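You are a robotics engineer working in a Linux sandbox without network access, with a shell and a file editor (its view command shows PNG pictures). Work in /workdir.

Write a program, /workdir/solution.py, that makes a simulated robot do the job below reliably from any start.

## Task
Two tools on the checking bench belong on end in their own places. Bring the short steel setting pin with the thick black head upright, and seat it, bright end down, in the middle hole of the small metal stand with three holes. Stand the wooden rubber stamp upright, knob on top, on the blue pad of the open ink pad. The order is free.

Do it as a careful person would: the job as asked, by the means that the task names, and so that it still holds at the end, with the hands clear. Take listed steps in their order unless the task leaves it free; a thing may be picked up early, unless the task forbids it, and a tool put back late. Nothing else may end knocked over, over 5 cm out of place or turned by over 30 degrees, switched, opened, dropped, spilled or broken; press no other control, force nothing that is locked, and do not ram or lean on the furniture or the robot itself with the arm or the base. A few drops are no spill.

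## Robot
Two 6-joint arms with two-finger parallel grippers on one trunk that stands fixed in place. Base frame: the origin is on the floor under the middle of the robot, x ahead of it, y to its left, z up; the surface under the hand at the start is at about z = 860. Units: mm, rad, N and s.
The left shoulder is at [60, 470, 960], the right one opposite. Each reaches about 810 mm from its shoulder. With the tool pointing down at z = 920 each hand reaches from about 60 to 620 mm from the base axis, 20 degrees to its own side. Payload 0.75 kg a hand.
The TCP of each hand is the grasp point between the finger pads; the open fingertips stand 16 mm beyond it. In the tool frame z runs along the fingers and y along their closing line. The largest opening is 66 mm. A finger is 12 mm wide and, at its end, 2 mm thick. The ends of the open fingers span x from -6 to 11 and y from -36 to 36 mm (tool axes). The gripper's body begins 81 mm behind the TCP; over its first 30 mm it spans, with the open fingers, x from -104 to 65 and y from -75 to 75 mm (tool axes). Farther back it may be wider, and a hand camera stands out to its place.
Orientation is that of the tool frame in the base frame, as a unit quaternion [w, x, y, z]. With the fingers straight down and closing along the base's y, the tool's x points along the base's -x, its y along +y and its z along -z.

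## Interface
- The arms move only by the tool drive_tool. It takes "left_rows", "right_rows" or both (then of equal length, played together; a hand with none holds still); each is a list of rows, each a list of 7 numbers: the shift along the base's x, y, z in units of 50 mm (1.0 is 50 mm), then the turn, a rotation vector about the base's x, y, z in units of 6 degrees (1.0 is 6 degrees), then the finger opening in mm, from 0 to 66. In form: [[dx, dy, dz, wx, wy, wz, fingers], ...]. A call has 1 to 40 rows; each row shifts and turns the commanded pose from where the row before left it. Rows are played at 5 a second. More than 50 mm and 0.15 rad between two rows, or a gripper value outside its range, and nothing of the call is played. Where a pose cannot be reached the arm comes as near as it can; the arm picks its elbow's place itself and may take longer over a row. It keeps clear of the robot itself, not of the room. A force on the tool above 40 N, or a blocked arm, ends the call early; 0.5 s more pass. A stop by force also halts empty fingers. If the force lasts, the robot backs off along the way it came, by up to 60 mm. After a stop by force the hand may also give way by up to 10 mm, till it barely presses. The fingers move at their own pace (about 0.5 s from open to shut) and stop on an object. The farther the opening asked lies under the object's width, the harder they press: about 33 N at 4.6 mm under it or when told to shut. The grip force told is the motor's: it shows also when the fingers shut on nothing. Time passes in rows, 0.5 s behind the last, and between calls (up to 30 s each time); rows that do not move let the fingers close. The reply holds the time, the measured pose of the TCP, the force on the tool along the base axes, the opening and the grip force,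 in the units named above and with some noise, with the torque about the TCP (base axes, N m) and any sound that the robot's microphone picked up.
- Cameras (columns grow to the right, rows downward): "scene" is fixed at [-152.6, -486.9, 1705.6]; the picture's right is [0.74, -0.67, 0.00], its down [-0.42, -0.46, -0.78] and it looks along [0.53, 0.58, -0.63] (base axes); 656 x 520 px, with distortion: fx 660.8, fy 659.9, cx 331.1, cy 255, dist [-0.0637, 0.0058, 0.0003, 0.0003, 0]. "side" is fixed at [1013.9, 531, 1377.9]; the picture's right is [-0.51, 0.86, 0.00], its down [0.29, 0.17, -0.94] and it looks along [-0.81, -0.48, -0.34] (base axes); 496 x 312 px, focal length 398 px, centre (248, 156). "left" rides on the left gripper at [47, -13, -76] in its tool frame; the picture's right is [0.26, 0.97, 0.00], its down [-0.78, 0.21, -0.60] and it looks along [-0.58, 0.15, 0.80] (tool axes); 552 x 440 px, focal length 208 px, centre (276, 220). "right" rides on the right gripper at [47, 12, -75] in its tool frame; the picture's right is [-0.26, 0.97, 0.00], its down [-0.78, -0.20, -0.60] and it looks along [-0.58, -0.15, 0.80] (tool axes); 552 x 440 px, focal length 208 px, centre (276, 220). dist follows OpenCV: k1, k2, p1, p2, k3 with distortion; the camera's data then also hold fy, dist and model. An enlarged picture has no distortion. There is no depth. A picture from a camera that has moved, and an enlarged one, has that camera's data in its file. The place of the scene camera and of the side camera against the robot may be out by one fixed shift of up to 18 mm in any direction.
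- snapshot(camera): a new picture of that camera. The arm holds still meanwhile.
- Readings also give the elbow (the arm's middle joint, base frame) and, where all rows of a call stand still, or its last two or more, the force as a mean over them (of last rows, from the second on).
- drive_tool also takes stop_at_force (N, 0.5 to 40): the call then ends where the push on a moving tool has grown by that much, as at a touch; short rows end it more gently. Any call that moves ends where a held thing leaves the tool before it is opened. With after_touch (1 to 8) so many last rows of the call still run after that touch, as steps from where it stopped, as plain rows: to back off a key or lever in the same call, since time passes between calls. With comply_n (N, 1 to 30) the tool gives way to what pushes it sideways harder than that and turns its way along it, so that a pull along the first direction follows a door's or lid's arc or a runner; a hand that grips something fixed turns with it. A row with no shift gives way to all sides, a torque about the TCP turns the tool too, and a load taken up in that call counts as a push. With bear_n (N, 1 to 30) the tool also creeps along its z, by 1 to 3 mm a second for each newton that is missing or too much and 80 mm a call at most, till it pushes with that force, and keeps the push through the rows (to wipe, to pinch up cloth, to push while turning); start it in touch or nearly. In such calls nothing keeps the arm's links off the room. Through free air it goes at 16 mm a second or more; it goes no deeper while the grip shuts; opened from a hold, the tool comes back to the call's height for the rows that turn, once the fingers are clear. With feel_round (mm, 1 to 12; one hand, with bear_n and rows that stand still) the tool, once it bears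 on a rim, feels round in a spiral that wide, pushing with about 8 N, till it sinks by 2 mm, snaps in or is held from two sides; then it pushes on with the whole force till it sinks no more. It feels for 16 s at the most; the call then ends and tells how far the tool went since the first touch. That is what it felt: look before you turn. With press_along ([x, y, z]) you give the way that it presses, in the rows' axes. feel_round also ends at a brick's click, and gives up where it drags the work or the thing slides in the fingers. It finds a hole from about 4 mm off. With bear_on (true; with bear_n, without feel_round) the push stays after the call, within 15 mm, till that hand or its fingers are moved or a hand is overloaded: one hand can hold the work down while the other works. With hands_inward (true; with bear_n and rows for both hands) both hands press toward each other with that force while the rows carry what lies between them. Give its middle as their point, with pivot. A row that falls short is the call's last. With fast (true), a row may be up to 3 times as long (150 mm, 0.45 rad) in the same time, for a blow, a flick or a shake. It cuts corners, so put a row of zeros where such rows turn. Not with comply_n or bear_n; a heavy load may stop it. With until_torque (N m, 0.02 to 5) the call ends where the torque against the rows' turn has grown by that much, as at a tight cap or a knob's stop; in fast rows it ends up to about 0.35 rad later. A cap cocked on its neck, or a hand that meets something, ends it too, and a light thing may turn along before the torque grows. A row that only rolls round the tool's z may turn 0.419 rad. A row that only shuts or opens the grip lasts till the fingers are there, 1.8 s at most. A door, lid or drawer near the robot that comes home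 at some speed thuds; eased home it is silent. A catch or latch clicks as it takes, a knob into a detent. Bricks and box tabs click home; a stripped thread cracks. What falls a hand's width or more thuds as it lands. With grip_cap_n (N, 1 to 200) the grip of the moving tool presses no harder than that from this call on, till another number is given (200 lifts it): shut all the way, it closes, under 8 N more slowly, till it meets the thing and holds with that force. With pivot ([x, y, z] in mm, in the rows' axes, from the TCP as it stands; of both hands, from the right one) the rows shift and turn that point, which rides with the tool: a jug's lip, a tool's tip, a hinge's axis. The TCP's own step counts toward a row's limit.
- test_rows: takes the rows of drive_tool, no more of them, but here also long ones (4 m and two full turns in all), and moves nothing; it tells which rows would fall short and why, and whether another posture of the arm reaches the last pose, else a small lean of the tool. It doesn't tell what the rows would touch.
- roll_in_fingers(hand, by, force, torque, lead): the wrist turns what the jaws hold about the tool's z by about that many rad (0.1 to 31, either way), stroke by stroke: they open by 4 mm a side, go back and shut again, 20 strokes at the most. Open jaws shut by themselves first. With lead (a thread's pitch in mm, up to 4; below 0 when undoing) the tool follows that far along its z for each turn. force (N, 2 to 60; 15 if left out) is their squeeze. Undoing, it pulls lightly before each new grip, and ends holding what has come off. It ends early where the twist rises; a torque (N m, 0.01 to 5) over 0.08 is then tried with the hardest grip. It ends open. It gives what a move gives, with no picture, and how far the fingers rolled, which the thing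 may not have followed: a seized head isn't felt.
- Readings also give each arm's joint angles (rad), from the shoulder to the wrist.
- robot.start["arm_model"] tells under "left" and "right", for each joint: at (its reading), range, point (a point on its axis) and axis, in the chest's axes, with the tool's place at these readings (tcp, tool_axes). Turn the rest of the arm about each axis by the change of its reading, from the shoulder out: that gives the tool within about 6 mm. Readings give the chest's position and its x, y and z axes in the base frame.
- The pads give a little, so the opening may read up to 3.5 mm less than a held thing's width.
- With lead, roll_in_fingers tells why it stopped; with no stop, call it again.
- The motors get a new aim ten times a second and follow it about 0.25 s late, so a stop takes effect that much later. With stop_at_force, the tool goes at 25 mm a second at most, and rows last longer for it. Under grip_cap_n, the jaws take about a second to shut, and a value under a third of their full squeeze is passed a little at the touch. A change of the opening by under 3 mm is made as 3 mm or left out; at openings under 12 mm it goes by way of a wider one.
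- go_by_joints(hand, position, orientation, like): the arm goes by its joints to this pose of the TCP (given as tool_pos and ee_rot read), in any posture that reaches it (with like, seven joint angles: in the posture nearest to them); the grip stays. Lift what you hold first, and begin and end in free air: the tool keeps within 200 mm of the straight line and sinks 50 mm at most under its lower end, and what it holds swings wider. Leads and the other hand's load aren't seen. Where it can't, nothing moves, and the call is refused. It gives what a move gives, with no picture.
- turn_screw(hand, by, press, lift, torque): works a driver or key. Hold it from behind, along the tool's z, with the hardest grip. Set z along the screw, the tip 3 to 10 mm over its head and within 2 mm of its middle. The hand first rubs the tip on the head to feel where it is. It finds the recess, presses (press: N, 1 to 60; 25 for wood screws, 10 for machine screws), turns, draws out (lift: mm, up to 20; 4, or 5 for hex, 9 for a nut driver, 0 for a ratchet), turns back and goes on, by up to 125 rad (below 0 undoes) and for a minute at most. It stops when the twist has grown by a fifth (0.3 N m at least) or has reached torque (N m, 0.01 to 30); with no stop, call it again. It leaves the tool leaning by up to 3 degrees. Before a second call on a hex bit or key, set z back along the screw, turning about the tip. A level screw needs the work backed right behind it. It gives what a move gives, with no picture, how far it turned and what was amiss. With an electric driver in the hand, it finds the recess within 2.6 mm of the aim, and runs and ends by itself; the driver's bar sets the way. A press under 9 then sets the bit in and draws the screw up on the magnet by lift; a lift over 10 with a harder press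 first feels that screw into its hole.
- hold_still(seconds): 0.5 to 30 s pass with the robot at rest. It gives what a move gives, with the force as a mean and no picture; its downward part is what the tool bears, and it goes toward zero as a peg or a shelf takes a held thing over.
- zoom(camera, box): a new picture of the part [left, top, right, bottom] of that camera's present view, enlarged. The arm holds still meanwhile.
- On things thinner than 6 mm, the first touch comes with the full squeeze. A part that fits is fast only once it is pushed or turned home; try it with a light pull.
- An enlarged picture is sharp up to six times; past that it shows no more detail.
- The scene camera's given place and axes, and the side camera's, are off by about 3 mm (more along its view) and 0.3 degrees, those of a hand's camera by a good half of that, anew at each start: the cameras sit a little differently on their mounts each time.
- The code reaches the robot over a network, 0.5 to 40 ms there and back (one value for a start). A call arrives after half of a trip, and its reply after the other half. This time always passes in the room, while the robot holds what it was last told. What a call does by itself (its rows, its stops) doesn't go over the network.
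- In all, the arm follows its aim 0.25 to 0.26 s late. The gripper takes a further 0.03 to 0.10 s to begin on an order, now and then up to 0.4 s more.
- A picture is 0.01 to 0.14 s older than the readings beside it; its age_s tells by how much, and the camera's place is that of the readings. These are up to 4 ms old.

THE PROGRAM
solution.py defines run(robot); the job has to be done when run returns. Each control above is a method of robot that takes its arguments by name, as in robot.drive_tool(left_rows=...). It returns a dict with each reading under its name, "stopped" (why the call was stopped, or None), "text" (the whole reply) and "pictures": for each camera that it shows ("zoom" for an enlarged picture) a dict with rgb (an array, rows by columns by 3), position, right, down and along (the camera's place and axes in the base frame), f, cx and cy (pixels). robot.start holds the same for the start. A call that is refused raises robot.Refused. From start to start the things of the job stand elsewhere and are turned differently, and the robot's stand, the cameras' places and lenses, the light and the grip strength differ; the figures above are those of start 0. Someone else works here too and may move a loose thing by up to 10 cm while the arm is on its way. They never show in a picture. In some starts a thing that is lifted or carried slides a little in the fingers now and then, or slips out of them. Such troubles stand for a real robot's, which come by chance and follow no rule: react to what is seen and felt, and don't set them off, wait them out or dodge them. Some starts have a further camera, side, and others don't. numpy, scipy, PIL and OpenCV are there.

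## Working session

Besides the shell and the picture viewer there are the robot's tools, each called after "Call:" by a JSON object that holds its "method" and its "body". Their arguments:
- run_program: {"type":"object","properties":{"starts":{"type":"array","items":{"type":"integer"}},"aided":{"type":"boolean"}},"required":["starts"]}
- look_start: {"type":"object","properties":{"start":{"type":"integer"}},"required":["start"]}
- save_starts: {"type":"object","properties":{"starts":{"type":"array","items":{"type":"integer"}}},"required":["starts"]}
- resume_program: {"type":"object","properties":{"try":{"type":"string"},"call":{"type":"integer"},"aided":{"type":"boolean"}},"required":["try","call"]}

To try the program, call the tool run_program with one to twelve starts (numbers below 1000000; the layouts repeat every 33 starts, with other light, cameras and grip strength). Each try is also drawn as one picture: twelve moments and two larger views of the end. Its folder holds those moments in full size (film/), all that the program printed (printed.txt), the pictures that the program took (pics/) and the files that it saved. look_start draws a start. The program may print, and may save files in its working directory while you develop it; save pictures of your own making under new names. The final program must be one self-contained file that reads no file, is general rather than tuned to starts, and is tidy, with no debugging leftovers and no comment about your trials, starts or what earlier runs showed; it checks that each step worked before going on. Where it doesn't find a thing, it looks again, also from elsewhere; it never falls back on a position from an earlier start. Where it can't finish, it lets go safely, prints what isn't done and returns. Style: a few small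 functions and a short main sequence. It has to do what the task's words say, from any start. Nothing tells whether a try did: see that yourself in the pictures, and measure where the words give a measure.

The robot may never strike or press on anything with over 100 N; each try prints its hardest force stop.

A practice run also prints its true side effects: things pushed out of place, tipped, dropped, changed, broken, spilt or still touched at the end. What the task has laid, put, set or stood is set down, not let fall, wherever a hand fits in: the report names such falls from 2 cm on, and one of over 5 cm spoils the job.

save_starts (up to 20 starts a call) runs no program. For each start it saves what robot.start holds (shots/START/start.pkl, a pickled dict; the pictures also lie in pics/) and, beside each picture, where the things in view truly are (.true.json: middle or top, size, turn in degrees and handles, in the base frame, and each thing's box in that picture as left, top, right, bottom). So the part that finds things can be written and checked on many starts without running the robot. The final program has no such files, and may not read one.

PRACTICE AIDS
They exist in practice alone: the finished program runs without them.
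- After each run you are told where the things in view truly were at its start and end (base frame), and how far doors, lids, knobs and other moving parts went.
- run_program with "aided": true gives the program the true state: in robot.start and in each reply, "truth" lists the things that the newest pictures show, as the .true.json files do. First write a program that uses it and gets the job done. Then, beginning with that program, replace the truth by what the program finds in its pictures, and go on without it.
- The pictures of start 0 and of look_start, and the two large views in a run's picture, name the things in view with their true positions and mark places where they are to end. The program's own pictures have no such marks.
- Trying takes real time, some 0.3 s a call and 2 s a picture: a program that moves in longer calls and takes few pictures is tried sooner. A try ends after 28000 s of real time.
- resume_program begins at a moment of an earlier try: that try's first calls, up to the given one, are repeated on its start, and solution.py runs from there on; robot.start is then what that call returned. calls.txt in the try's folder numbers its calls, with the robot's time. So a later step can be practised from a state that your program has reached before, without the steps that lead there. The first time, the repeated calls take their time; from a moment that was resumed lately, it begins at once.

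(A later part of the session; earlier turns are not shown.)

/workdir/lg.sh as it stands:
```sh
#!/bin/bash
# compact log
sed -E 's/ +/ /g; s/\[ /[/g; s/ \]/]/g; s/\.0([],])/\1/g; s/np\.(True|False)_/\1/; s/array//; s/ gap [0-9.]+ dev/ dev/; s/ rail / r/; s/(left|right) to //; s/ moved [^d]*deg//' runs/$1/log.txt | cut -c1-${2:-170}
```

```bash
cd /workdir; grep -n -B14 -A8 -E "STOPPED|did not follow" <(./lg.sh 037_start117 190) | head -150
```

```text
52-[49 92.3] fit#19 track g pin q=0.64 c=[376.8 -66.6 877.7] tilt 83 true [375, -62, 871] tilt 90 yaw 174.0
53-[50 94.3] move [379.4 -32.4 907.8] err [-1.5 -1. 0.7] 0.2deg F [-13.7 17.8 -0.5] dev [-2. 10. -8. 20. 31. -19.]
54-[51 94.3] fit#20 track g pin q=0.66 c=[375.5 -64.3 876.8] tilt 84 true [375, -62, 871] tilt 90 yaw 174.0
55-[52 95.9] move [377.4 -38. 891.6] err [-0.3 0.3 -0.2] 0.2deg F [5.9 -5.2 5.8] dev [-2. 9. -21. 27. 30. -21.]
56-[53 95.9] fit#21 track g pin q=0.65 c=[376.7 -63.3 878.4] tilt 85 true [375, -62, 871] tilt 90 yaw 174.0
57-[54 97.2] move [378.2 -40.8 885.8] err [-1.2 -0.2 0.3] 0.4deg F [2.6 -5.4 5.9] dev [-5. 8. -20. 23. 31. -24.]
58-[55 97.2] fit#22 track g pin q=0.67 c=[377. -63. 878.7] tilt 85 true [375, -62, 871] tilt 90 yaw 174.0
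59-[56 98.8] grip left 0 -> 21.2
60-[57 100.7] move [377.9 -41.9 920.1] err [-0.8 1.7 -6.2] 0.7deg F [-2.2 2. -11.] dev [-4. 55. 3. 15. 18. -10.]
61-[58 100.7] fit#23 track_load g pin q=0.60 c=[375.4 -62.1 913.4] tilt 93 true [373, -61, 899] tilt 89 yaw 172.0
62-[58 100.7] fit#24 track_load g pin q=0.32 c=[375.3 -62.4 906.7] tilt 85 true [373, -61, 899] tilt 89 yaw 172.0
63-[58 100.7] HELD True [0. 0.1 2.] axis [-89. -0. -46.] gap 21.2
64-[58 100.7] LEVEL 3
65-[59 103.7] swing [382. -0.2 916.8] z [-0. 0. -100.] q [-1. 0.9 0.6 0. 1.6 -2.5] err [0. -3.5 1.9] r512.0 dev [1. 27. -22. -2. 24. 2.]
66:[60 105.3] STOPPED stopped in row 5 (left hand): the force on the tool passed its limit at 40 N (the readings are from after the stop); the commanded pose is now the measured one | t: 105.3
67-left_tool_pos: [381.7, -2.6, 914.3]
68-left_ee_rot: [-0.002, -0.594, 0.805, 0]
69-left_force: [12, -17.7, 5]
70-left_ft_torque: [0.43, 0.19, -0.01]
71-left_finger_gap: 21.2
72-left_finger_force: 20.7
73-left_joint angles: [0.97, 0.901, 0, 0.623, 0.005, 1.618, 2.241]
74-left_elbow: [213.9, 245, 1100]
--
106-[80 139] fit#37 track stand q=0.58 c=[425.3 -167.6 883.7] tilt 6 true [430, -170, 879] tilt 0 yaw -90.0
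107-[80 139] SIGHT [-3.2 3. 33.7]
108-[81 142.2] move [430.2 -160.4 968.2] err [0.2 -0.4 2.8] 0.5deg F [-11.3 26.4 -0.4] dev [7. 4. -28. -170. 20. 169.]
109-[82 142.2] fit#38 track_load g pin q=0.61 c=[430.7 -163.9 949.5] tilt 6 true [431, -171, 945] tilt 0 yaw 17.0
110-[82 142.2] fit#39 track_load g pin q=0.59 c=[430.6 -163.9 949.5] tilt 6 true [431, -171, 945] tilt 0 yaw 17.0
111-[82 142.2] HELD True [0. 0.1 2.1] axis [-89. -0. -46.] gap 21.2
112-[82 142.2] fit#40 track stand q=0.56 c=[425. -167.8 883.7] tilt 6 true [430, -170, 879] tilt 0 yaw -90.0
113-[82 142.2] SIGHT [-0.9 -0.9 32.6]
114-[83 144.8] move [429.9 -160.5 967.5] err [-0.3 1.2 -6.] 0.5deg F [3.8 -11.4 3.5] dev [7. 6. -33. -152. 23. 153.]
115-[84 144.8] fit#41 track_load g pin q=0.59 c=[429.3 -161.8 940.5] tilt 6 true [430, -169, 935] tilt 0 yaw 16.0
116-[84 144.8] fit#42 track_load g pin q=0.56 c=[429.4 -162. 940.5] tilt 6 true [430, -169, 935] tilt 0 yaw 16.0
117-[84 144.8] HELD True [0.1 0.1 2.1] axis [-89. -0. -46.] gap 21.2
118-[84 144.8] fit#43 track stand q=0.63 c=[425.8 -166.8 884.2] tilt 6 true [430, -170, 879] tilt 0 yaw -90.0
119-[84 144.8] SIGHT [1.1 0.6 23.1]
120:[85 147.9] PRINT the left arm stopped short: it did not follow
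121-[86 149] grip left 0 -> 21.2
122-[87 150.6] move! [429.1 -160.6 982.3] err [0.1 -0.5 -15.9] 0.9deg F [-2.6 8.3 -8.2] dev [3. 36. 23. 7. -26. -12.]
123-[87 150.6] LEVEL 0
124-[88 157.6] swing [269.4 -13.7 907.9] z [35. 29. -89.] q [-1.3 0.8 0.9 0.4 1.7 1.1] err [-5.2 -1. 12.3] r511.0 dev [11. 8. -46. -32. 43. 18.]
125-[89 157.6] fit#44 track_load g pin q=0.68 c=[280.9 -1.2 917.5] tilt 89 true [284, -2, 914] tilt 92 yaw -51.0
126-[89 157.6] fit#45 track_load g pin q=0.67 c=[280.9 -1.2 917.4] tilt 88 true [284, -2, 914] tilt 92 yaw -51.0
127-[89 157.6] HELD True [0.1 0.2 2.1] axis [-89. -0. -46.] gap 21.2
128-[90 160.1] move [269.4 -13.7 886.9] err [-1.3 4.4 -8.] 1.2deg F [4.2 -15.4 1.9] dev [13. 10. -38. -43. 41. 25.]
--
179-[138 265.4] fit#58 track g pin q=0.60 c=[342. -71.4 877.6] tilt 87 true [340, -69, 871] tilt 90 yaw 178.0
180-[139 267] move [341.5 -44.2 890.9] err [-1.3 0.8 -2.1] 0.4deg F [-11.6 18.1 -0.9] dev [-10. -3. -33. 82. 50. -101.]
181-[140 267] fit#59 track g pin q=0.65 c=[342.2 -70.1 878.6] tilt 87 true [340, -69, 871] tilt 90 yaw 178.0
182-[141 268.4] move [341.8 -47.3 885.5] err [0.1 -0.1 0.1] 0.5deg F [-12.3 19.4 -0.2] dev [-11. -3. -33. 87. 50. -97.]
183-[142 268.4] fit#60 track g pin q=0.65 c=[341.6 -69.5 877.8] tilt 85 true [340, -69, 871] tilt 90 yaw 178.0
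184-[143 270.1] grip left 0 -> 21.2
185-[144 272.2] move [342. -48.1 919.5] err [-1.8 -0.6 -5.1] 0.7deg F [1.7 -2.8 -9.6] dev [-12. 50. -41. 81. 57. -93.]
186-[145 272.2] fit#61 track_load g pin q=0.59 c=[339.1 -70.1 910.2] tilt 85 true [337, -70, 900] tilt 90 yaw 177.0
187-[145 272.2] fit#62 track_load g pin q=0.28 c=[339.9 -71.4 906.3] tilt 85 true [337, -70, 900] tilt 90 yaw 177.0
188-[145 272.2] HELD True [-0.8 0.4 2.] axis [-80. -2. -59.] gap 21.2
189-[145 272.2] LEVEL 3
190-[146 275.9] swing [341. -8.7 924.6] z [-0. 0. -100.] q [-1. 0.8 0.8 0. 1.6 -2.6] err [-6.7 -7. -1.4] r511.0 dev [-8. 34. -77. 25. 76. -23.]
191-[149 280.9] grip left 0 -> 0.0
192-[150 282.4] grip left 66 -> 65.6
193:[151 285.8] PRINT the left arm stopped short: it did not follow
194-[152 292.5] swing [300. 470. 1150.] z [0. 0. -100.] q [0. -0.3 1.6 0. 1.9 0.] err [-0. 1.6 10.2] r511.0 dev [12. 42. -63. -13. 55. 10.]
195-[153 298.3] swing [316.7 -31.3 1010.6] z [17. 0. -98.] q [1.1 0.5 1.1 -0.2 1.5 1.1] err [6.5 -3.1 -8.8] r511.0 dev [-4. 12. 3. -2. 9. -2.]
196-[155 298.3] fit#63 examine g pin q=0.76 c=[336.9 -56.1 863.2] tilt 83 true [331, -59, 871] tilt 90 yaw 174.0
197-[156 298.3] fit#64 examine g pin q=0.76 c=[337.1 -56. 862.6] tilt 82 true [331, -59, 871] tilt 90 yaw 174.0
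198-[156 298.3] CONFIRMED right setting pin False
199-[156 298.3] COST 1.2
200-[156 298.3] PLAN left 55 direct True
201-[157 306.3] swing [300. -470. 1150.] z [0. 0. -100.] q [0. -0.3 1.6 0. 1.9 0.] err [-2.9 1.8 2.2] r511.0 dev [12. 28. -2. -10. -10. 9.]
--
207-[164 325.4] move [335.1 -29.7 908.1] err [0.8 -1.1 -1.7] 0.4deg F [-12.4 17.7 -2.6] dev [4. -20. 28. 4. -9. -4.]
208-[165 325.4] fit#67 track g pin q=0.65 c=[331. -61. 876.7] tilt 83 true [331, -59, 871] tilt 90 yaw 174.0
209-[166 326.9] move [332.9 -35. 892.] err [-1.6 1.2 0.5] 0.3deg F [3.5 -3.7 6.8] dev [5. -25. 20. -1. -2. 1.]
210-[167 326.9] fit#68 track g pin q=0.67 c=[331.9 -60.5 877.3] tilt 84 true [331, -59, 871] tilt 90 yaw 174.0
211-[168 328.3] move [333.2 -38.1 885.3] err [-0.5 0.1 0.7] 0.1deg F [3.9 -3.8 6.1] dev [3. -28. 23. 2. -4. -4.]
212-[169 328.3] fit#69 track g pin q=0.70 c=[332.2 -59.7 877.6] tilt 84 true [331, -59, 871] tilt 90 yaw 174.0
213-[170 329.8] grip left 0 -> 21.2
214-[171 331.8] move [332.6 -38. 920.] err [1.2 -0.8 -4.8] 0.6deg F [-1.7 3. -10.6] dev [2. 25. 28. 6. -7. -4.]
215-[172 331.8] fit#70 track_load g pin q=0.61 c=[331.6 -60.2 911.5] tilt 86 true [330, -60, 901] tilt 90 yaw 173.0
216-[172 331.8] fit#71 track_load g pin q=0.31 c=[332.2 -60.6 906.9] tilt 84 true [330, -60, 901] tilt 90 yaw 173.0
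217-[172 331.8] HELD True [-0.5 0.4 2.5] axis [-84. -2. -54.] gap 21.2
218-[172 331.8] LEVEL 3
219-[173 334.7] swing [341. 1.2 921.9] z [-0. 0. -100.] q [-1. 0.7 0.9 -0. 1.5 -2.5] err [-0.8 -0.3 3.3] r511.0 dev [3. -25. 38. -2. -15. 4.]
220-[174 339.7] swing [341. 1.2 921.9] z [0. -0. -100.] q [-1. 0.7 0.9 -0. 1.5 -0.3] err [-0.6 0.5 -0.5] r511.0 dev [7. 8. -19. -14. 44. 3.]
221:[178 349.9] PRINT the left arm stopped short: it did not follow
222-[179 351] grip left 0 -> 0.0
223-[180 354.8] swing [311. 0.7 1010.6] z [17. -0. -98.] q [-1.1 0.6 0.9 0.2 1.6 -1.1] err [-1.8 -1.1 -11.1] r511.0 dev [-2. 1. 10. 10. -1. -4.]
224-[182 354.8] fit#72 examine g pin q=0.78 c=[335.3 -4.8 903.] tilt 4 true [343, -2, 900] tilt 0 yaw 5.0
225-[183 354.8] fit#73 examine g pin q=0.78 c=[335.6 -4.8 902.5] tilt 4 true [343, -2, 900] tilt 0 yaw 5.0
226-[183 354.8] CONFIRMED left setting pin False
227-[183 354.8] COST 0.6
228-[183 354.8] PLAN right 55 direct True
229-[184 363.4] swing [300. 470. 1150.] z [0. 0. -100.] q [0. -0.3 1.6 0. 1.9 0.] err [-3.4 -1. 7.9] r511.0 dev [-7. 17. -14. 4. -2. -3.]
```

```bash
cd /workdir; ./lg.sh 037_start117 230 | sed -n '36,135p' | grep -v -E "fit#|^left_|^right_|^chest"
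```

```text
[34 53.1] grip right 66 -> 66.0
[35 56.1] move [381.9 -18. 979.1] err [-0.8 -0.3 14.2] 1.1deg F [-17.3 -24.3 -9.3] dev [-1. 2. 12. 4. -6. 0.]
[36 62.1] swing [300. -470. 1150.] z [0. 0. -100.] q [0. -0.3 1.6 0. 1.9 0.] err [-3.3 -0.4 5.4] r512.0 dev [6. 17. -4. -1. -11. -4.]
[38 62.1] PRINT DROP f=0.52 from [374. -32. 896.] tilt 55 slope -0 r512.0 -> [1. -30.] 174.0
[38 62.1] PRINT dropped
[39 68.1] swing [359.7 -32.2 1010.6] z [17. -0. -98.] q [1. 0.6 0.9 -0.1 1.6 1.] err [0.3 -0.2 -11.] r512.0 dev [5. 4. 6. -8. 7. 1.]
[42 68.1] CONFIRMED right setting pin False
[42 68.1] COST 1.4
[42 68.1] PLAN left 55 direct True
[43 75.9] swing [300. -470. 1150.] z [0. 0. -100.] q [0. -0.3 1.6 0. 1.9 0.] err [-3. 2.1 3.9] r512.0 dev [14. 20. -5. -8. -8. 10.]
[44 83.6] swing [375.9 -110.5 992.7] z [45. -45. -77.] q [-1.1 0.7 0.9 0.3 0.9 -0.5] err [0.4 0.3 -18.] r512.0 dev [2. 4. 18. 7. -3. -7.]
[47 86.9] grip left 52 -> 52.0
[48 92.3] swing [385.8 -10.1 919.7] z [-4. -50. -87.] q [-0.9 0.6 1.2 -0.5 1. -2.1] err [-1. 2. 0.9] r512.0 dev [-4. 48. -20. 23. 20. -13.]
[50 94.3] move [379.4 -32.4 907.8] err [-1.5 -1. 0.7] 0.2deg F [-13.7 17.8 -0.5] dev [-2. 10. -8. 20. 31. -19.]
[52 95.9] move [377.4 -38. 891.6] err [-0.3 0.3 -0.2] 0.2deg F [5.9 -5.2 5.8] dev [-2. 9. -21. 27. 30. -21.]
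[54 97.2] move [378.2 -40.8 885.8] err [-1.2 -0.2 0.3] 0.4deg F [2.6 -5.4 5.9] dev [-5. 8. -20. 23. 31. -24.]
[56 98.8] grip left 0 -> 21.2
[57 100.7] move [377.9 -41.9 920.1] err [-0.8 1.7 -6.2] 0.7deg F [-2.2 2. -11.] dev [-4. 55. 3. 15. 18. -10.]
[58 100.7] HELD True [0. 0.1 2.] axis [-89. -0. -46.] gap 21.2
[58 100.7] LEVEL 3
[59 103.7] swing [382. -0.2 916.8] z [-0. 0. -100.] q [-1. 0.9 0.6 0. 1.6 -2.5] err [0. -3.5 1.9] r512.0 dev [1. 27. -22. -2. 24. 2.]
[60 105.3] STOPPED stopped in row 5 (left hand): the force on the tool passed its limit at 40 N (the readings are from after the stop); the commanded pose is now the measured one | t: 105.3
[60 105.3] PRINT the left arm stopped short: stopped in row 5 (left hand): the force on the tool passed its limit at 40 N (the readings are from after the stop); the commanded pose is now the measured one
[61 106.4] grip left 0 -> 21.2
[62 109.1] move [381.6 -2.5 954.] err [0.7 -0.7 -3.4] 0.5deg F [-11.8 18.6 -4.8] dev [1. -2. -12. -2. 4. -6.]
[62 109.1] LEVEL 3
[63 110.7] swing [382. -3.2 916.8] z [0. -0. -100.] q [-1. 0.9 0.6 0. 1.6 -2.3] err [-1.9 0.7 -1.9] r512.0 dev [2. 41. -32. -6. 21. -4.]
[64 115.4] swing [382. -3.2 916.8] z [0. -0. -100.] q [-1. 0.9 0.6 0. 1.6 -0.2] err [2.4 1.7 18.9] r512.0 dev [9. 71. -153. -26. 118. -5.]
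[65 118.2] swing [382. -3.2 998.7] z [45. -45. -77.] q [-1. 0.3 1.5 0.3 0.7 -0.4] err [-14.7 10.5 -19.7] r512.0 dev [19. 45. -63. -96. 78. 93.]
[66 120.4] swing [367.6 -110.6 998.7] z [45. -45. -77.] q [-1.2 0.7 0.9 0.3 0.9 -0.5] err [1.9 -3.5 -2.1] r512.0 dev [14. 22. -59. -72. 65. 74.]
[70 120.4] RAIL 511.0
[73 129.8] swing [371.3 -96. 994.4] z [45. -45. -77.] q [-1.1 0.6 1. 0.3 0.9 -0.5] err [-0.5 1. -3.8] r511.0 dev [8. 58. -61. -62. 62. 59.]
[76 129.8] HELD True [0.1 0.1 2.1] axis [-89. -0. -46.] gap 21.2
[77 133.9] swing [427.8 -164.4 983.6] z [64. -63. -45.] q [-1.1 0.9 0.8 0.7 0.5 -0.9] err [-9.1 -3.6 1.5] r511.0 dev [7. 7. -36. -176. 47. 173.]
[78 133.9] HELD True [0.1 0.1 2.1] axis [-89. -0. -46.] gap 21.2
[78 133.9] SIGHT [-6.9 11.7 46.]
[79 139] move [428.9 -161.1 973.8] err [-1.8 -1.7 -1.5] 1.0deg F [3. -8.1 3.8] dev [9. 5. -41. -186. 23. 181.]
[80 139] HELD True [0.1 0.1 2.1] axis [-89. -0. -46.] gap 21.2
[80 139] SIGHT [-3.2 3. 33.7]
[81 142.2] move [430.2 -160.4 968.2] err [0.2 -0.4 2.8] 0.5deg F [-11.3 26.4 -0.4] dev [7. 4. -28. -170. 20. 169.]
[82 142.2] HELD True [0. 0.1 2.1] axis [-89. -0. -46.] gap 21.2
[82 142.2] SIGHT [-0.9 -0.9 32.6]
[83 144.8] move [429.9 -160.5 967.5] err [-0.3 1.2 -6.] 0.5deg F [3.8 -11.4 3.5] dev [7. 6. -33. -152. 23. 153.]
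[84 144.8] HELD True [0.1 0.1 2.1] axis [-89. -0. -46.] gap 21.2
[84 144.8] SIGHT [1.1 0.6 23.1]
[85 147.9] PRINT the left arm stopped short: it did not follow
[86 149] grip left 0 -> 21.2
[87 150.6] move! [429.1 -160.6 982.3] err [0.1 -0.5 -15.9] 0.9deg F [-2.6 8.3 -8.2] dev [3. 36. 23. 7. -26. -12.]
[87 150.6] LEVEL 0
[88 157.6] swing [269.4 -13.7 907.9] z [35. 29. -89.] q [-1.3 0.8 0.9 0.4 1.7 1.1] err [-5.2 -1. 12.3] r511.0 dev [11. 8. -46. -32. 43. 18.]
[89 157.6] HELD True [0.1 0.2 2.1] axis [-89. -0. -46.] gap 21.2
[90 160.1] move [269.4 -13.7 886.9] err [-1.3 4.4 -8.] 1.2deg F [4.2 -15.4 1.9] dev [13. 10. -38. -43. 41. 25.]
[91 161] move! [268.1 -9.3 875.9] err [0.1 -1. 2.5] 0.2deg F [1.8 -7.7 2.6] dev [12. 8. -43. -42. 43. 28.]
[92 161.9] move [268.1 -9.3 875.4] err [0.6 -0.3 0.9] 0.6deg F [0.2 -5. 5.5] dev [8. 5. -39. -32. 39. 23.]
[93 162.8] move! [268.1 -9.3 873.3] err [0.7 -0.3 3.1] 0.4deg F [-6.5 22. 0.2] dev [3. -1. -27. -23. 38. 17.]
[94 163.6] EASE
[94 163.6] TOUCH True
[95 165.3] grip left 66 -> 66.0
[96 168.2] move [250.3 -26.9 937.] err [3.1 -2.1 1.7] 0.6deg F [-7.3 33.2 -6.5] dev [14. 21. -66. -29. 48. 25.]
```

```bash
cd /workdir; ./lg.sh 037_start119 230 | grep -v -E "fit#|^left_|^chest|^right_(ee|ft|fin|elb)" | grep -n -B7 -A6 STOPPED | head -130
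```

```text
64-[82 118.7] PLAN right 62 direct True
65-[83 124.2] swing [424.6 -230.7 1017.6] z [17. 0. -98.] q [0.6 0.2 1.5 -0.1 1.3 0.6] err [0.6 -0.4 3.2] r526.0 dev [6. 27. 5. -7. 4. 5.]
66-[86 127.2] grip right 52 -> 51.6
67-[87 132.8] swing [297.3 -106.1 921.2] z [6. 55. -83.] q [0.8 0.1 2.1 0.6 0.6 2.6] err [0.8 2.2 1.4] r526.0 dev [-2. 33. -14. -27. 27. 25.]
68-[89 135.4] move [277.7 -85.3 887.] err [0.2 -3.3 -3.] 0.3deg F [2.7 1.2 7.] dev [-7. -5. -4. -19. 23. 13.]
69-[91 137] move [276. -72.3 875.7] err [0.8 0.5 2.6] 0.9deg F [-8.3 -15.7 8.9] dev [-4. -11. 12. -34. 16. 37.]
70-[93 138.4] move [277.4 -67.1 870.2] err [1.4 0.9 8.] 0.8deg F [-8.2 -12.6 7.] dev [-7. -28. 9. -35. 23. 42.]
71:[95 140.1] STOPPED stopped in row 3 (right hand): the force on the tool passed its limit at 40 N (the readings are from after the stop); the commanded pose is now the measured one | t: 140.1
72-right_tool_pos: [278.9, -65.1, 878.3]
73-right_force: [4.9, 
74-[95 140.1] PRINT the right arm stopped short: stopped in row 3 (right hand): the force on the tool passed its limit at 40 N (the readings are from after the stop); the commanded pose is now the measured one
75-[96 141.4] grip right 66 -> 64.1
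76-[97 144.3] move [273. -92.7 936.2] err [4.4 -2.7 -3.2] 0.6deg F [7.6 14.1 -3.5] dev [2. 22. -9. -6. -3. 7.]
77-[98 149.9] swing [273.2 -47.2 1004.7] z [17. 0. -98.] q [1.2 0.4 1.3 -0.2 1.4 1.2] err [-0.2 1.6 -3.4] r526.0 dev [-12. 13. -30. 19. 34. -13.]
--
81-[101 149.9] PLAN right 62 direct True
82-[102 156] swing [423.9 -231.2 1017.5] z [17. 0. -98.] q [0.6 0.2 1.5 -0.1 1.3 0.6] err [-2.6 1.5 -0.3] r526.0 dev [-1. 52. -48. 16. 49. -7.]
83-[105 158.4] grip right 52 -> 51.6
84-[106 163.8] swing [297.6 -104. 923.6] z [6. 54. -84.] q [0.9 0.1 2. 0.6 0.6 2.6] err [-0.5 -6.7 2.3] r526.0 dev [-1. 19. -13. -29. 9. 21.]
85-[108 166.6] move [276.7 -84.9 885.6] err [0.3 -1.9 -3.5] 0.5deg F [2.9 -0.4 6.] dev [-3. -16. -2. -13. -3. 14.]
86-[110 168.2] move [275.7 -71.6 876.4] err [1.4 -1.4 1.7] 0.4deg F [-9. -16.9 6.4] dev [-7. -21. 15. -12. -8. 16.]
87-[112 170.2] move! [276. -67.6 868.3] err [2.1 -0.5 9.4] 0.7deg F [-3.9 -17.3 28.3] dev [-15. -42. -5. -32. 16. 43.]
88:[114 171.6] STOPPED stopped in row 3 (right hand): the force on the tool passed its limit at 57 N (the readings are from after the stop); the commanded pose is now the measured one | t: 171.6
89-right_tool_pos: [278.6, -66.5, 878.3]
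90-right_force: [-2.
91-[114 171.6] PRINT the right arm stopped short: stopped in row 3 (right hand): the force on the tool passed its limit at 57 N (the readings are from after the stop); the commanded pose is now the measured one
92-[115 172.9] grip right 66 -> 64.4
93-[116 175.9] move [270.1 -96.4 934.9] err [3.8 -2.4 -3.3] 0.7deg F [8.5 11.7 -5.1] dev [4. 22. -12. -23. 7. 2.]
94-[117 181.5] swing [271.6 -46.1 1003.4] z [17. -0. -98.] q [1.2 0.4 1.3 -0.2 1.4 1.2] err [-2.3 3.4 -5.1] r526.0 dev [-9. 6. -17. 12. 21. -32.]
--
107-[131 210.6] COST 2.9
108-[131 210.6] PLAN right 62 direct True
109-[132 215.7] swing [424.2 -230.7 1017.9] z [17. 0. -98.] q [0.6 0.2 1.5 -0.1 1.3 0.6] err [-2. -0.2 1.7] r526.0 dev [-2. 45. -41. 8. 43. -37.]
110-[135 218.2] grip right 52 -> 51.6
111-[136 223.6] swing [295.7 -106.9 920.2] z [6. 55. -83.] q [0.8 0.1 2.1 0.6 0.6 2.6] err [-1.4 -6.6 -0.6] r526.0 dev [-7. 20. -12. -29. 24. -7.]
112-[138 226.2] move [275.6 -84. 885.2] err [-0.5 0.9 -1.4] 0.5deg F [-5.3 -11.2 2.6] dev [0. -15. 5. -43. 12. 15.]
113-[140 228.2] move [274.9 -71.5 873.8] err [3.5 -0.9 4.4] 0.6deg F [-4.3 -8.7 4.6] dev [-10. -23. -1. -46. 25. 22.]
114:[142 229.8] STOPPED stopped in row 3 (right hand): the force on the tool passed its limit at 40 N (the readings are from after the stop); the commanded pose is now the measured one | t: 229.8
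115-right_tool_pos: [279.5, -69.5, 878]
116-right_force: [0.4,
117-[142 229.8] PRINT the right arm stopped short: stopped in row 3 (right hand): the force on the tool passed its limit at 40 N (the readings are from after the stop); the commanded pose is now the measured one
118-[143 231.1] grip right 66 -> 64.7
119-[144 234] move [270.6 -98.1 935.4] err [5.3 -2.5 -4.6] 0.4deg F [7.5 12.4 -5.1] dev [-3. 28. -12. 12. 5. -19.]
120-[145 239.6] swing [271.1 -46.2 1003.4] z [17. 0. -98.] q [1.2 0.4 1.3 -0.2 1.4 1.2] err [0.4 2.3 -1.6] r526.0 dev [-12. 15. -32. 24. 37. -14.]
--
123-[148 239.6] COST 3.0
124-[148 239.6] PLAN right 62 direct True
125-[149 246.1] swing [424.1 -231.1 1017.4] z [17. -0. -98.] q [0.6 0.2 1.5 -0.1 1.3 0.6] err [-1.5 2. 1.7] r526.0 dev [5. 61. -65. 6. 66. -5.]
126-[152 248.8] grip right 52 -> 51.9
127-[153 254.2] swing [297.8 -103.7 924.9] z [5. 53. -84.] q [0.9 0.1 2. 0.6 0.6 2.6] err [-0.6 -9. 1.2] r526.0 dev [-2. 18. -10. -8. 12. 1.]
128-[155 257.1] move [276.5 -84. 885.5] err [2.4 0.1 0.3] 0.5deg F [-2.1 -5.7 4.7] dev [-7. -18. 6. 4. 7. -4.]
129-[157 258.7] move [276.3 -72.3 875.5] err [0. -3.3 2.8] 0.3deg F [-8.6 -20. 15.1] dev [-11. -32. 14. -3. 11. 6.]
130:[159 260.2] STOPPED stopped in row 3 (right hand): the force on the tool passed its limit at 40 N (the readings are from after the stop); the commanded pose is now the measured one | t: 260.2
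131-right_tool_pos: [278.4, -69.4, 878.2]
132-right_force: [1.5, 
133-[159 260.2] PRINT the right arm stopped short: stopped in row 3 (right hand): the force on the tool passed its limit at 40 N (the readings are from after the stop); the commanded pose is now the measured one
134-[160 261.6] grip right 66 -> 64.1
135-[161 264.5] move [272.2 -96.5 936.1] err [5.5 -2.3 -3.4] 0.6deg F [8.2 11.7 -4.1] dev [-3. 27. -11. 23. -1. -21.]
136-[162 270.1] swing [272.6 -46.7 1005.2] z [17. -0. -98.] q [1.2 0.4 1.3 -0.2 1.4 1.2] err [1.6 2. -2.] r526.0 dev [-10. 23. -42. 23. 45. -7.]
--
140-[165 270.1] PLAN right 62 direct True
141-[166 276.2] swing [424.4 -230.9 1017.9] z [17. 0. -98.] q [0.6 0.2 1.5 -0.1 1.3 0.6] err [-4.6 0.8 -0.8] r526.0 dev [7. 57. -51. 9. 59. -3.]
142-[169 278.5] grip right 52 -> 51.6
143-[170 283.9] swing [297.6 -105. 923.] z [6. 55. -83.] q [0.8 0.1 2. 0.6 0.6 2.6] err [3.3 -7.7 3.3] r526.0 dev [-6. 20. -8. 1. 8. -8.]
144-[172 286.7] move [276.4 -85.1 885.9] err [0.3 -0.4 -2.2] 0.7deg F [-5.9 -9.8 3.1] dev [-7. -14. 12. 12. 0. -7.]
145-[174 288.2] move [274.8 -71.8 874.1] err [1.9 -0.4 4.] 0.4deg F [-7.6 -15.2 11.4] dev [-13. -22. 9. 10. 9. -7.]
146-[176 289.8] move [277. -66.7 870.6] err [1.7 0.1 7.6] 1.0deg F [-9.4 -16.3 8.2] dev [-16. -40. 12. 19. 1. -14.]
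147:[178 291.4] STOPPED stopped in row 3 (right hand): the force on the tool passed its limit at 40 N (the readings are from after the stop); the commanded pose is now the measured one | t: 291.4
148-right_tool_pos: [278.9, -65.6, 878.4]
149-right_force: [3.8,
150-[178 291.4] PRINT the right arm stopped short: stopped in row 3 (right hand): the force on the tool passed its limit at 40 N (the readings are from after the stop); the commanded pose is now the measured one
151-[179 292.7] grip right 66 -> 64.7
152-[180 295.6] move [272.7 -93.4 936.1] err [3.6 -2.2 -3.1] 0.7deg F [8.3 12.9 -4.4] dev [2. 21. -5. 6. -6. -4.]
153-[181 301.1] swing [273.1 -46.9 1004.9] z [17. -0. -98.] q [1.2 0.4 1.3 -0.2 1.4 1.2] err [1.4 1.5 -2.4] r526.0 dev [-12. 12. -27. 22. 30. -10.]
--
164-[198 326.1] move! [281.4 -61. 877.3] err [0.6 0.7 4.2] 0.6deg F [-9.9 -18.5 10.6] dev [1. -31. 13. -18. 4. 5.]
165-[200 327.3] move! [281.2 -61.3 877.3] err [0.5 1. 3.9] 0.6deg F [-2.2 -0.3 22.1] dev [-1. -39. -3. -15. 1. -2.]
166-[202 328.2] EASE
167-[203 329.6] grip right 0 -> 21.2
168-[204 331.5] move [282.1 -60.2 916.1] err [-0.4 -0.3 -5.7] 1.0deg F [1.2 -0.8 -11.3] dev [-3. 30. 9. -5. 1. -4.]
169-[205 331.5] HELD True [-5.2 -0.6 7.9] axis [-87. -0. -49.] gap 21.2
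170-[205 331.5] LEVEL 3
171:[206 335.1] STOPPED stopped in row 8 (right hand): the held thing left the tool; the commanded pose is now the measured one | t: 335.1
172-right_tool_pos: [346.8, -59.8, 918.6]
173-right_force: [0.4, 0
174-[206 335.1] PRINT the right arm stopped short: stopped in row 8 (right hand): the held thing left the tool; the commanded pose is now the measured one
175-[207 336.2] grip right 0 -> 0.0
176-[208 337.8] grip right 66 -> 66.1
177-[209 340.7] move [337.8 -60.8 982.8] err [0.4 2. -5.2] 0.4deg F [-0.1 -0.1 -8.5] dev [-2. 32. 5. -2. -8. 0.]
```

```bash
cd /workdir; ./lg.sh 037_start119 200 | grep -v -E "^left_|^chest|^right_|^t:" | awk '/^\[(7[6-9]|8[0-9]|9[0-5]|10[6-9]|11[0-4]|18[3-9]|19[0-9]|20[0-6]) /' | cut -c1-200
```

```text
[76 110.2] move! [288.7 -69.8 872.8] err [0.9 0.8 3.1] 0.5deg F [9.5 14.6 18.5] dev [-5. -23. 10. 6. -7. 0.]
[77 111] EASE
[77 111] TOUCH True
[78 112.5] grip right 66 -> 64.7
[79 115.4] move [291.4 -52.4 939.8] err [6. -3.7 -2.9] 0.5deg F [-12.9 -20.3 -4.] dev [2. -15. 40. 4. -24. -2.]
[80 118.7] swing [286.5 -51. 1006.7] z [17. 0. -98.] q [1.1 0.4 1.3 -0.2 1.4 1.2] err [-0.6 -0.2 0.6] r526.0 dev [2. 32. 10. -4. 2. 3.]
[82 118.7] fit#29 examine g pin q=0.67 c=[311.1 -55.8 870.6] tilt 92 true [296, -51, 871] tilt 90 yaw -35.0
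[82 118.7] CONFIRMED right setting pin False
[82 118.7] COST 4.1
[82 118.7] COST 2.9
[82 118.7] PLAN right 62 direct True
[83 124.2] swing [424.6 -230.7 1017.6] z [17. 0. -98.] q [0.6 0.2 1.5 -0.1 1.3 0.6] err [0.6 -0.4 3.2] r526.0 dev [6. 27. 5. -7. 4. 5.]
[85 124.2] fit#30 examine stand q=0.58 c=[438.4 -231.2 877.9] tilt 5 true [430, -220, 879] tilt 0 yaw -90.0
[86 127.2] grip right 52 -> 51.6
[87 132.8] swing [297.3 -106.1 921.2] z [6. 55. -83.] q [0.8 0.1 2.1 0.6 0.6 2.6] err [0.8 2.2 1.4] r526.0 dev [-2. 33. -14. -27. 27. 25.]
[88 132.8] fit#31 track g pin q=0.68 c=[288.8 -51.8 860.7] tilt 91 true [296, -51, 871] tilt 90 yaw -35.0
[89 135.4] move [277.7 -85.3 887.] err [0.2 -3.3 -3.] 0.3deg F [2.7 1.2 7.] dev [-7. -5. -4. -19. 23. 13.]
[90 135.4] fit#32 track g pin q=0.70 c=[286.1 -47.7 863.8] tilt 91 true [296, -51, 871] tilt 90 yaw -35.0
[91 137] move [276. -72.3 875.7] err [0.8 0.5 2.6] 0.9deg F [-8.3 -15.7 8.9] dev [-4. -11. 12. -34. 16. 37.]
[92 137] fit#33 track g pin q=0.66 c=[287.2 -46.8 865.1] tilt 91 true [296, -51, 871] tilt 90 yaw -35.0
[93 138.4] move [277.4 -67.1 870.2] err [1.4 0.9 8.] 0.8deg F [-8.2 -12.6 7.] dev [-7. -28. 9. -35. 23. 42.]
[94 138.4] fit#34 track g pin q=0.66 c=[287.7 -47.2 865.1] tilt 91 true [296, -51, 871] tilt 90 yaw -35.0
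[95 140.1] STOPPED stopped in row 3 (right hand): the force on the tool passed its limit at 40 N (the readings are from after the stop); the commanded pose is now the measured one | t: 140.1
[95 140.1] PRINT the right arm stopped short: stopped in row 3 (right hand): the force on the tool passed its limit at 40 N (the readings are from after the stop); the commanded pose is now the measur
[106 163.8] swing [297.6 -104. 923.6] z [6. 54. -84.] q [0.9 0.1 2. 0.6 0.6 2.6] err [-0.5 -6.7 2.3] r526.0 dev [-1. 19. -13. -29. 9. 21.]
[107 163.8] fit#38 track g pin q=0.69 c=[288.5 -51. 859.9] tilt 92 true [296, -51, 871] tilt 90 yaw -35.0
[108 166.6] move [276.7 -84.9 885.6] err [0.3 -1.9 -3.5] 0.5deg F [2.9 -0.4 6.] dev [-3. -16. -2. -13. -3. 14.]
[109 166.6] fit#39 track g pin q=0.70 c=[285.9 -47. 864.6] tilt 91 true [296, -51, 871] tilt 90 yaw -35.0
[110 168.2] move [275.7 -71.6 876.4] err [1.4 -1.4 1.7] 0.4deg F [-9. -16.9 6.4] dev [-7. -21. 15. -12. -8. 16.]
[111 168.2] fit#40 track g pin q=0.67 c=[286.2 -47.2 864.] tilt 93 true [296, -51, 871] tilt 90 yaw -35.0
[112 170.2] move! [276. -67.6 868.3] err [2.1 -0.5 9.4] 0.7deg F [-3.9 -17.3 28.3] dev [-15. -42. -5. -32. 16. 43.]
[113 170.2] fit#41 track g pin q=0.67 c=[286.1 -46.1 863.8] tilt 94 true [296, -51, 871] tilt 90 yaw -35.0
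[114 171.6] STOPPED stopped in row 3 (right hand): the force on the tool passed its limit at 57 N (the readings are from after the stop); the commanded pose is now the measured one | t: 171.6
[114 171.6] PRINT the right arm stopped short: stopped in row 3 (right hand): the force on the tool passed its limit at 57 N (the readings are from after the stop); the commanded pose is now the measu
[183 301.1] fit#64 examine g pin q=0.60 c=[310.8 -54.7 872.8] tilt 91 true [296, -51, 871] tilt 90 yaw -35.0
[184 301.1] fit#65 examine g pin q=0.60 c=[311.1 -54.9 871.9] tilt 91 true [296, -51, 871] tilt 90 yaw -35.0
[184 301.1] CONFIRMED right setting pin False
[184 301.1] COST 4.2
[184 301.1] COST 3.0
[184 301.1] PLAN right 62 direct True
[185 307.7] swing [424.3 -230.6 1018.1] z [17. -0. -98.] q [0.6 0.2 1.5 -0.1 1.3 0.6] err [-1.9 1.6 -1.3] r526.0 dev [1. 55. -48. 14. 47. -4.]
[187 307.7] fit#66 examine stand q=0.58 c=[438.7 -230.6 878.3] tilt 5 true [430, -220, 879] tilt 0 yaw -90.0
[188 310.4] grip right 52 -> 51.6
[190 319.7] swing [273.7 -89.4 923.7] z [44. 29. -85.] q [1.2 0.1 2. -0.6 0.6 -2.6] err [-3. -2.4 4.1] r526.0 dev [-6. 23. -8. -5. 6. 7.]
[191 319.7] fit#67 track g pin q=0.74 c=[296.7 -42.9 869.7] tilt 92 true [296, -51, 871] tilt 90 yaw -35.0
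[192 322.1] move [273.1 -69.9 895.4] err [-2. -1.7 -1.] 0.2deg F [-4.2 -12.4 2.2] dev [-2. -19. 20. -19. 2. 16.]
[193 322.1] fit#68 track g pin q=0.83 c=[294. -41.9 872.4] tilt 92 true [296, -51, 871] tilt 90 yaw -35.0
[194 323.6] move [278.1 -63.4 884.] err [0.9 1. -1.4] 0.3deg F [-4.9 -12.3 3.] dev [1. -13. 15. -14. -1. 9.]
[195 323.6] fit#69 track g pin q=0.83 c=[293.9 -42.1 872.2] tilt 91 true [296, -51, 871] tilt 90 yaw -35.0
[196 324.9] move [281.5 -61.1 877.2] err [0.4 0.4 4.4] 0.4deg F [-7.1 -16.3 7.2] dev [2. -22. 13. -9. 4. 4.]
[197 324.9] fit#70 track g pin q=0.82 c=[293.7 -42.1 872.3] tilt 91 true [296, -51, 871] tilt 90 yaw -35.0
[198 326.1] move! [281.4 -61. 877.3] err [0.6 0.7 4.2] 0.6deg F [-9.9 -18.5 10.6] dev [1. -31. 13. -18. 4. 5.]
[199 326.1] fit#71 track g pin q=0.82 c=[293.6 -42.3 872.2] tilt 91 true [296, -51, 871] tilt 90 yaw -35.0
[200 327.3] move! [281.2 -61.3 877.3] err [0.5 1. 3.9] 0.6deg F [-2.2 -0.3 22.1] dev [-1. -39. -3. -15. 1. -2.]
[201 327.3] fit#72 track g pin q=0.82 c=[294.1 -42. 872.] tilt 91 true [296, -51, 871] tilt 90 yaw -35.0
[202 328.2] EASE
[203 329.6] grip right 0 -> 21.2
[204 331.5] move [282.1 -60.2 916.1] err [-0.4 -0.3 -5.7] 1.0deg F [1.2 -0.8 -11.3] dev [-3. 30. 9. -5. 1. -4.]
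[205 331.5] fit#73 track_load g pin q=0.72 c=[293.9 -43.3 901.4] tilt 90 true [296, -51, 900] tilt 89 yaw -35.0
[205 331.5] fit#74 track_load g pin q=0.42 c=[295.2 -41.5 901.4] tilt 90 true [296, -51, 900] tilt 89 yaw -35.0
[205 331.5] HELD True [-5.2 -0.6 7.9] axis [-87. -0. -49.] gap 21.2
[205 331.5] LEVEL 3
[206 335.1] STOPPED stopped in row 8 (right hand): the held thing left the tool; the commanded pose is now the measured one | t: 335.1
[206 335.1] PRINT the right arm stopped short: stopped in row 8 (right hand): the held thing left the tool; the commanded pose is now the measured one
```

```bash
cd /workdir; ls runs/037_start119 runs/037_start119/pics | head -80; cat mont.py; cat views.py | head -40
```

```text
runs/037_start119:
calls.txt
film
film.png
fits.pkl
log.txt
pics
plays.pkl
printed.txt
solution.py

runs/037_start119/pics:
000_left.json
000_left.png
000_right.json
000_right.png
000_scene.json
000_scene.png
000_side.json
000_side.png
001_scene.json
001_scene.png
002_zoom.json
002_zoom.png
003_zoom.json
003_zoom.png
004_zoom.json
004_zoom.png
005_zoom.json
005_zoom.png
006_zoom.json
006_zoom.png
009_right.json
009_right.png
010_zoom.json
010_zoom.png
012_right.json
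012_right.png
013_zoom.json
013_zoom.png
018_zoom.json
018_zoom.png
020_zoom.json
020_zoom.png
022_zoom.json
022_zoom.png
025_zoom.json
025_zoom.png
027_zoom.json
027_zoom.png
033_zoom.json
033_zoom.png
046_scene.json
046_scene.png
047_side.json
047_side.png
050_right.json
050_right.png
051_zoom.json
051_zoom.png
052_zoom.json
052_zoom.png
053_zoom.json
053_zoom.png
054_zoom.json
054_zoom.png
056_right.json
056_right.png
057_zoom.json
057_zoom.png
062_zoom.json
062_zoom.png
064_zoom.json
064_zoom.png
066_zoom.json
066_zoom.png
068_zoom.json
068_zoom.png
071_zoom.json
071_zoom.png
from PIL import Image, ImageDraw
import sys,numpy as np
d=f'/workdir/runs/{sys.argv[1]}/pics/'
names=sys.argv[2:]
W=552;H=440;c=3
S=Image.new('RGB',(W*c,H*((len(names)+c-1)//c)))
for i,n in enumerate(names):
    im=Image.open(d+n+'.png').convert('RGB')
    im=Image.fromarray((255*(np.array(im)/255)**.7).astype('uint8'))
    im.thumbnail((W,H)); ImageDraw.Draw(im).text((4,4),n,fill=(255,255,0))
    S.paste(im,((i%c)*W,(i//c)*H))
S.save('/workdir/v/m.jpg',quality=88)
import json,glob,os,sys
d=f'/workdir/runs/{sys.argv[1]}/pics/'
fs=sorted(glob.glob(d+'*.json'),key=lambda f:int(os.path.basename(f).split('_')[0]))
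print(len(fs))
seen=[]
for f in fs:
    j=json.load(open(f)); n=os.path.basename(f)[:-5]
    p=j.get('position')
    key=tuple(round(v/8) for v in p)
    if not any(max(abs(a-b) for a,b in zip(key,k))<=1 for k in seen):
        seen.append(key); print(n,p,[round(v,2) for v in j['along']])
```

```bash
cd /workdir; cat u1.py; echo ------; cat u5.py; echo -----; for r in 037_start125 037_start128; do ./lg.sh $r 200 | grep -A5 LEVEL | grep -E "LEVEL|swing|STOP|DROP" | cut -c1-150 | head -24; done
```

```text
import os
os.environ['PARTS']='geo shapes vision arm cell jobs'
from dv import *
def load(run,n):
    d=f'/workdir/runs/{run}/pics/{n}'
    j=json.load(open(d+'.json')); j['rgb']=cv2.imread(d+'.png')[...,::-1].copy(); j['screens']=[]
    return j
def mount(side,s=0):
    st=start(S[0]); R=Rotation.from_quat(np.roll(st[side+'_ee_rot'],-1)).as_matrix()
    return inv(pose(R,st[side+'_tool_pos']))@camera_pose(st['pictures'][side])
def hand(run,n,side,gap=66):
    p=load(run,n); p['screens']=[(fingers(gap),camera_pose(p)@inv(mount(side)),True)]; return p
if __name__=='__main__':
    run='029_start129'
    sc=load(run,'050_scene'); rail=rail_edge(sc,np.array([530,0,RAIL_LIP]),130,350,0); print('rail',rail)
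    for n,side in (('041_right','right'),('102_right','right'),('681_left','left'),('074_left','left')):
        p=hand(run,n,side)
        print(n,spots(p,PIN,rail,5).round().tolist(), 'rail here',rail_edge(p,np.array([rail,-60,RAIL_LIP]),40,80,.6))
------
from u1 import *
import glob
class R: start=start(S[0])
c=Cell(R)
for f in sorted(glob.glob('runs/02[1-5]*/plays.pkl')):
    for side,q0,c0,cm,q1,load in pickle.load(open(f,'rb')):
        if load and abs(q1-q0).max()>.5 and (side=='right'):
            a=c.arms[side]; a.load=PIN; a.q=q0
            c.rail=564 if a.forward(q1)[0,3]>455 else 514; st=c.level_way(a,q1); w=np.linspace(st[:-1],st[1:],16,axis=1).reshape(-1,6); d=np.linspace(q0,q1,16)
            sl=lambda W:np.array([np.arcsin(a.forward(q)[2,1])/DEG for q in W])
            room=np.minimum(w-LOWEST,HIGHEST-w).min(0); z=np.array([a.forward(q)[2,3] for q in w])
            print(f[5:17],len(st),'direct %3.0f level %3.0f'%(abs(sl(d)).max(),abs(sl(w)).max()),'room %.2f j%d'%(room.min(),room.argmin()),'z',z[0].round(),z.min().round(),z.max().round(),'len',abs(np.diff(w,axis=0)).sum(0).round(1),'q5',st[:,5].round(1))
-----
[25 34.4] LEVEL 3
[26 37.4] swing [433. -122.9 924.3] z [-0. -0. -100.] q [0.7 0.6 1.2 0. 1.4 -2.5] err [3.3 -4.1 -0.1] r563.0 dev [2. 11. -0. 4. 16. -1.]
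[33 57.1] swing [300. -470. 1150.] z [0. 0. -100.] q [0. -0.3 1.6 0. 1.9 0.] err [-3.5 -0.7 9.] r563.0 dev [-0. 12. 0. -1. -10. -5.]
[86 132.3] LEVEL 3
[87 135.8] swing [393. -114.1 924.7] z [-0. -0. -100.] q [0.8 0.5 1.3 -0. 1.3 -2.9] err [4.3 -3.7 -3.] r563.0 dev [2. -1. 14. -1. 10. -2.]
[94 156.4] swing [300. -470. 1150.] z [0. 0. -100.] q [0. -0.3 1.6 0. 1.9 0.] err [-2.5 -1.5 10.4] r563.0 dev [-7. 19. -12. 1. 0. -9.]
[148 234.6] LEVEL 3
[154 253.6] swing [300. -470. 1150.] z [0. 0. -100.] q [0. -0.3 1.6 0. 1.9 0.] err [-3.2 -2.6 6.2] r563.0 dev [-4. 17. -12. -2. -0. -14.]
[156 253.6] PRINT DROP f=0.15 from [410. -114. 907.] tilt 55 slope 2 r563.0 -> [29. -1.] -82.0
[175 281.8] LEVEL 3
[176 285.9] swing [433. -122. 926.3] z [-0. -0. -100.] q [0.8 0.6 1.2 0. 1.4 -2.5] err [1.8 -3. 0.7] r563.0 dev [-1. 1. 7. 6. 13. -11.]
[177 293.1] swing [433. -122. 926.3] z [0. 0. -100.] q [0.8 0.6 1.2 -0. 1.4 1.] err [-2.3 -1.7 -11.2] r563.0 dev [6. 6. 25. -11. -6. 1.]
[205 333.3] LEVEL 3
[206 336] swing [393. -128.8 921.6] z [0. 0. -100.] q [0.8 0.5 1.4 -0. 1.3 1.1] err [-0.8 1.4 2.6] r563.0 dev [3. 38. 1. -3. 15. -1.]
[207 337.2] swing [393. -128.8 921.6] z [0. 0. -100.] q [0.8 0.5 1.4 -0. 1.3 1.] err [-0.1 -0.5 -0.5] r563.0 dev [7. 35. 8. -14. 8. 10.]
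[208 341.1] swing [393. -128.8 977.3] z [86. -20. -48.] q [1.2 0.3 1.8 -1.2 1.2 2.] err [-1.9 -1.3 -1.5] r563.0 dev [7. -3. 5. 6. 15. -7.]
[209 343.5] swing [472.5 -269.8 977.3] z [86. -20. -48.] q [0.8 0.1 2.1 -1.4 0.8 2.] err [0.3 -2. 3.] r563.0 dev [11. 27. 8. -0. 17. -2.]
[24 36.1] LEVEL 3
[25 39.2] swing [421. -70.2 923.6] z [-0. -0. -100.] q [0.8 0.7 1. 0. 1.5 -2.4] err [3.8 -2.6 1.6] r551.0 dev [2. 9. 3. 5. 13. -3.]
[32 60] swing [300. -470. 1150.] z [0. 0. -100.] q [0. -0.3 1.6 0. 1.9 0.] err [-6.3 1.2 12.9] r551.0 dev [14. 18. -7. -7. -4. 9.]
[97 151.8] LEVEL 3
[98 155] swing [381. -125.6 927.] z [-0. -0. -100.] q [0.8 0.4 1.4 -0. 1.3 2.4] err [-14.2 7.5 -7.9] r551.0 dev [5. 8. -36. -15. 52. 14.]
[104 169.5] swing [300. -470. 1150.] z [0. 0. -100.] q [0. -0.3 1.6 0. 1.9 0.] err [-0.3 5.6 1.6] r551.0 dev [14. 26. -44. 5. 11. 18.]
[124 193.7] LEVEL 3
[125 197.4] STOPPED stopped in row 9 (right hand): the held thing left the tool; the commanded pose is now the measured one | t: 197.4
```

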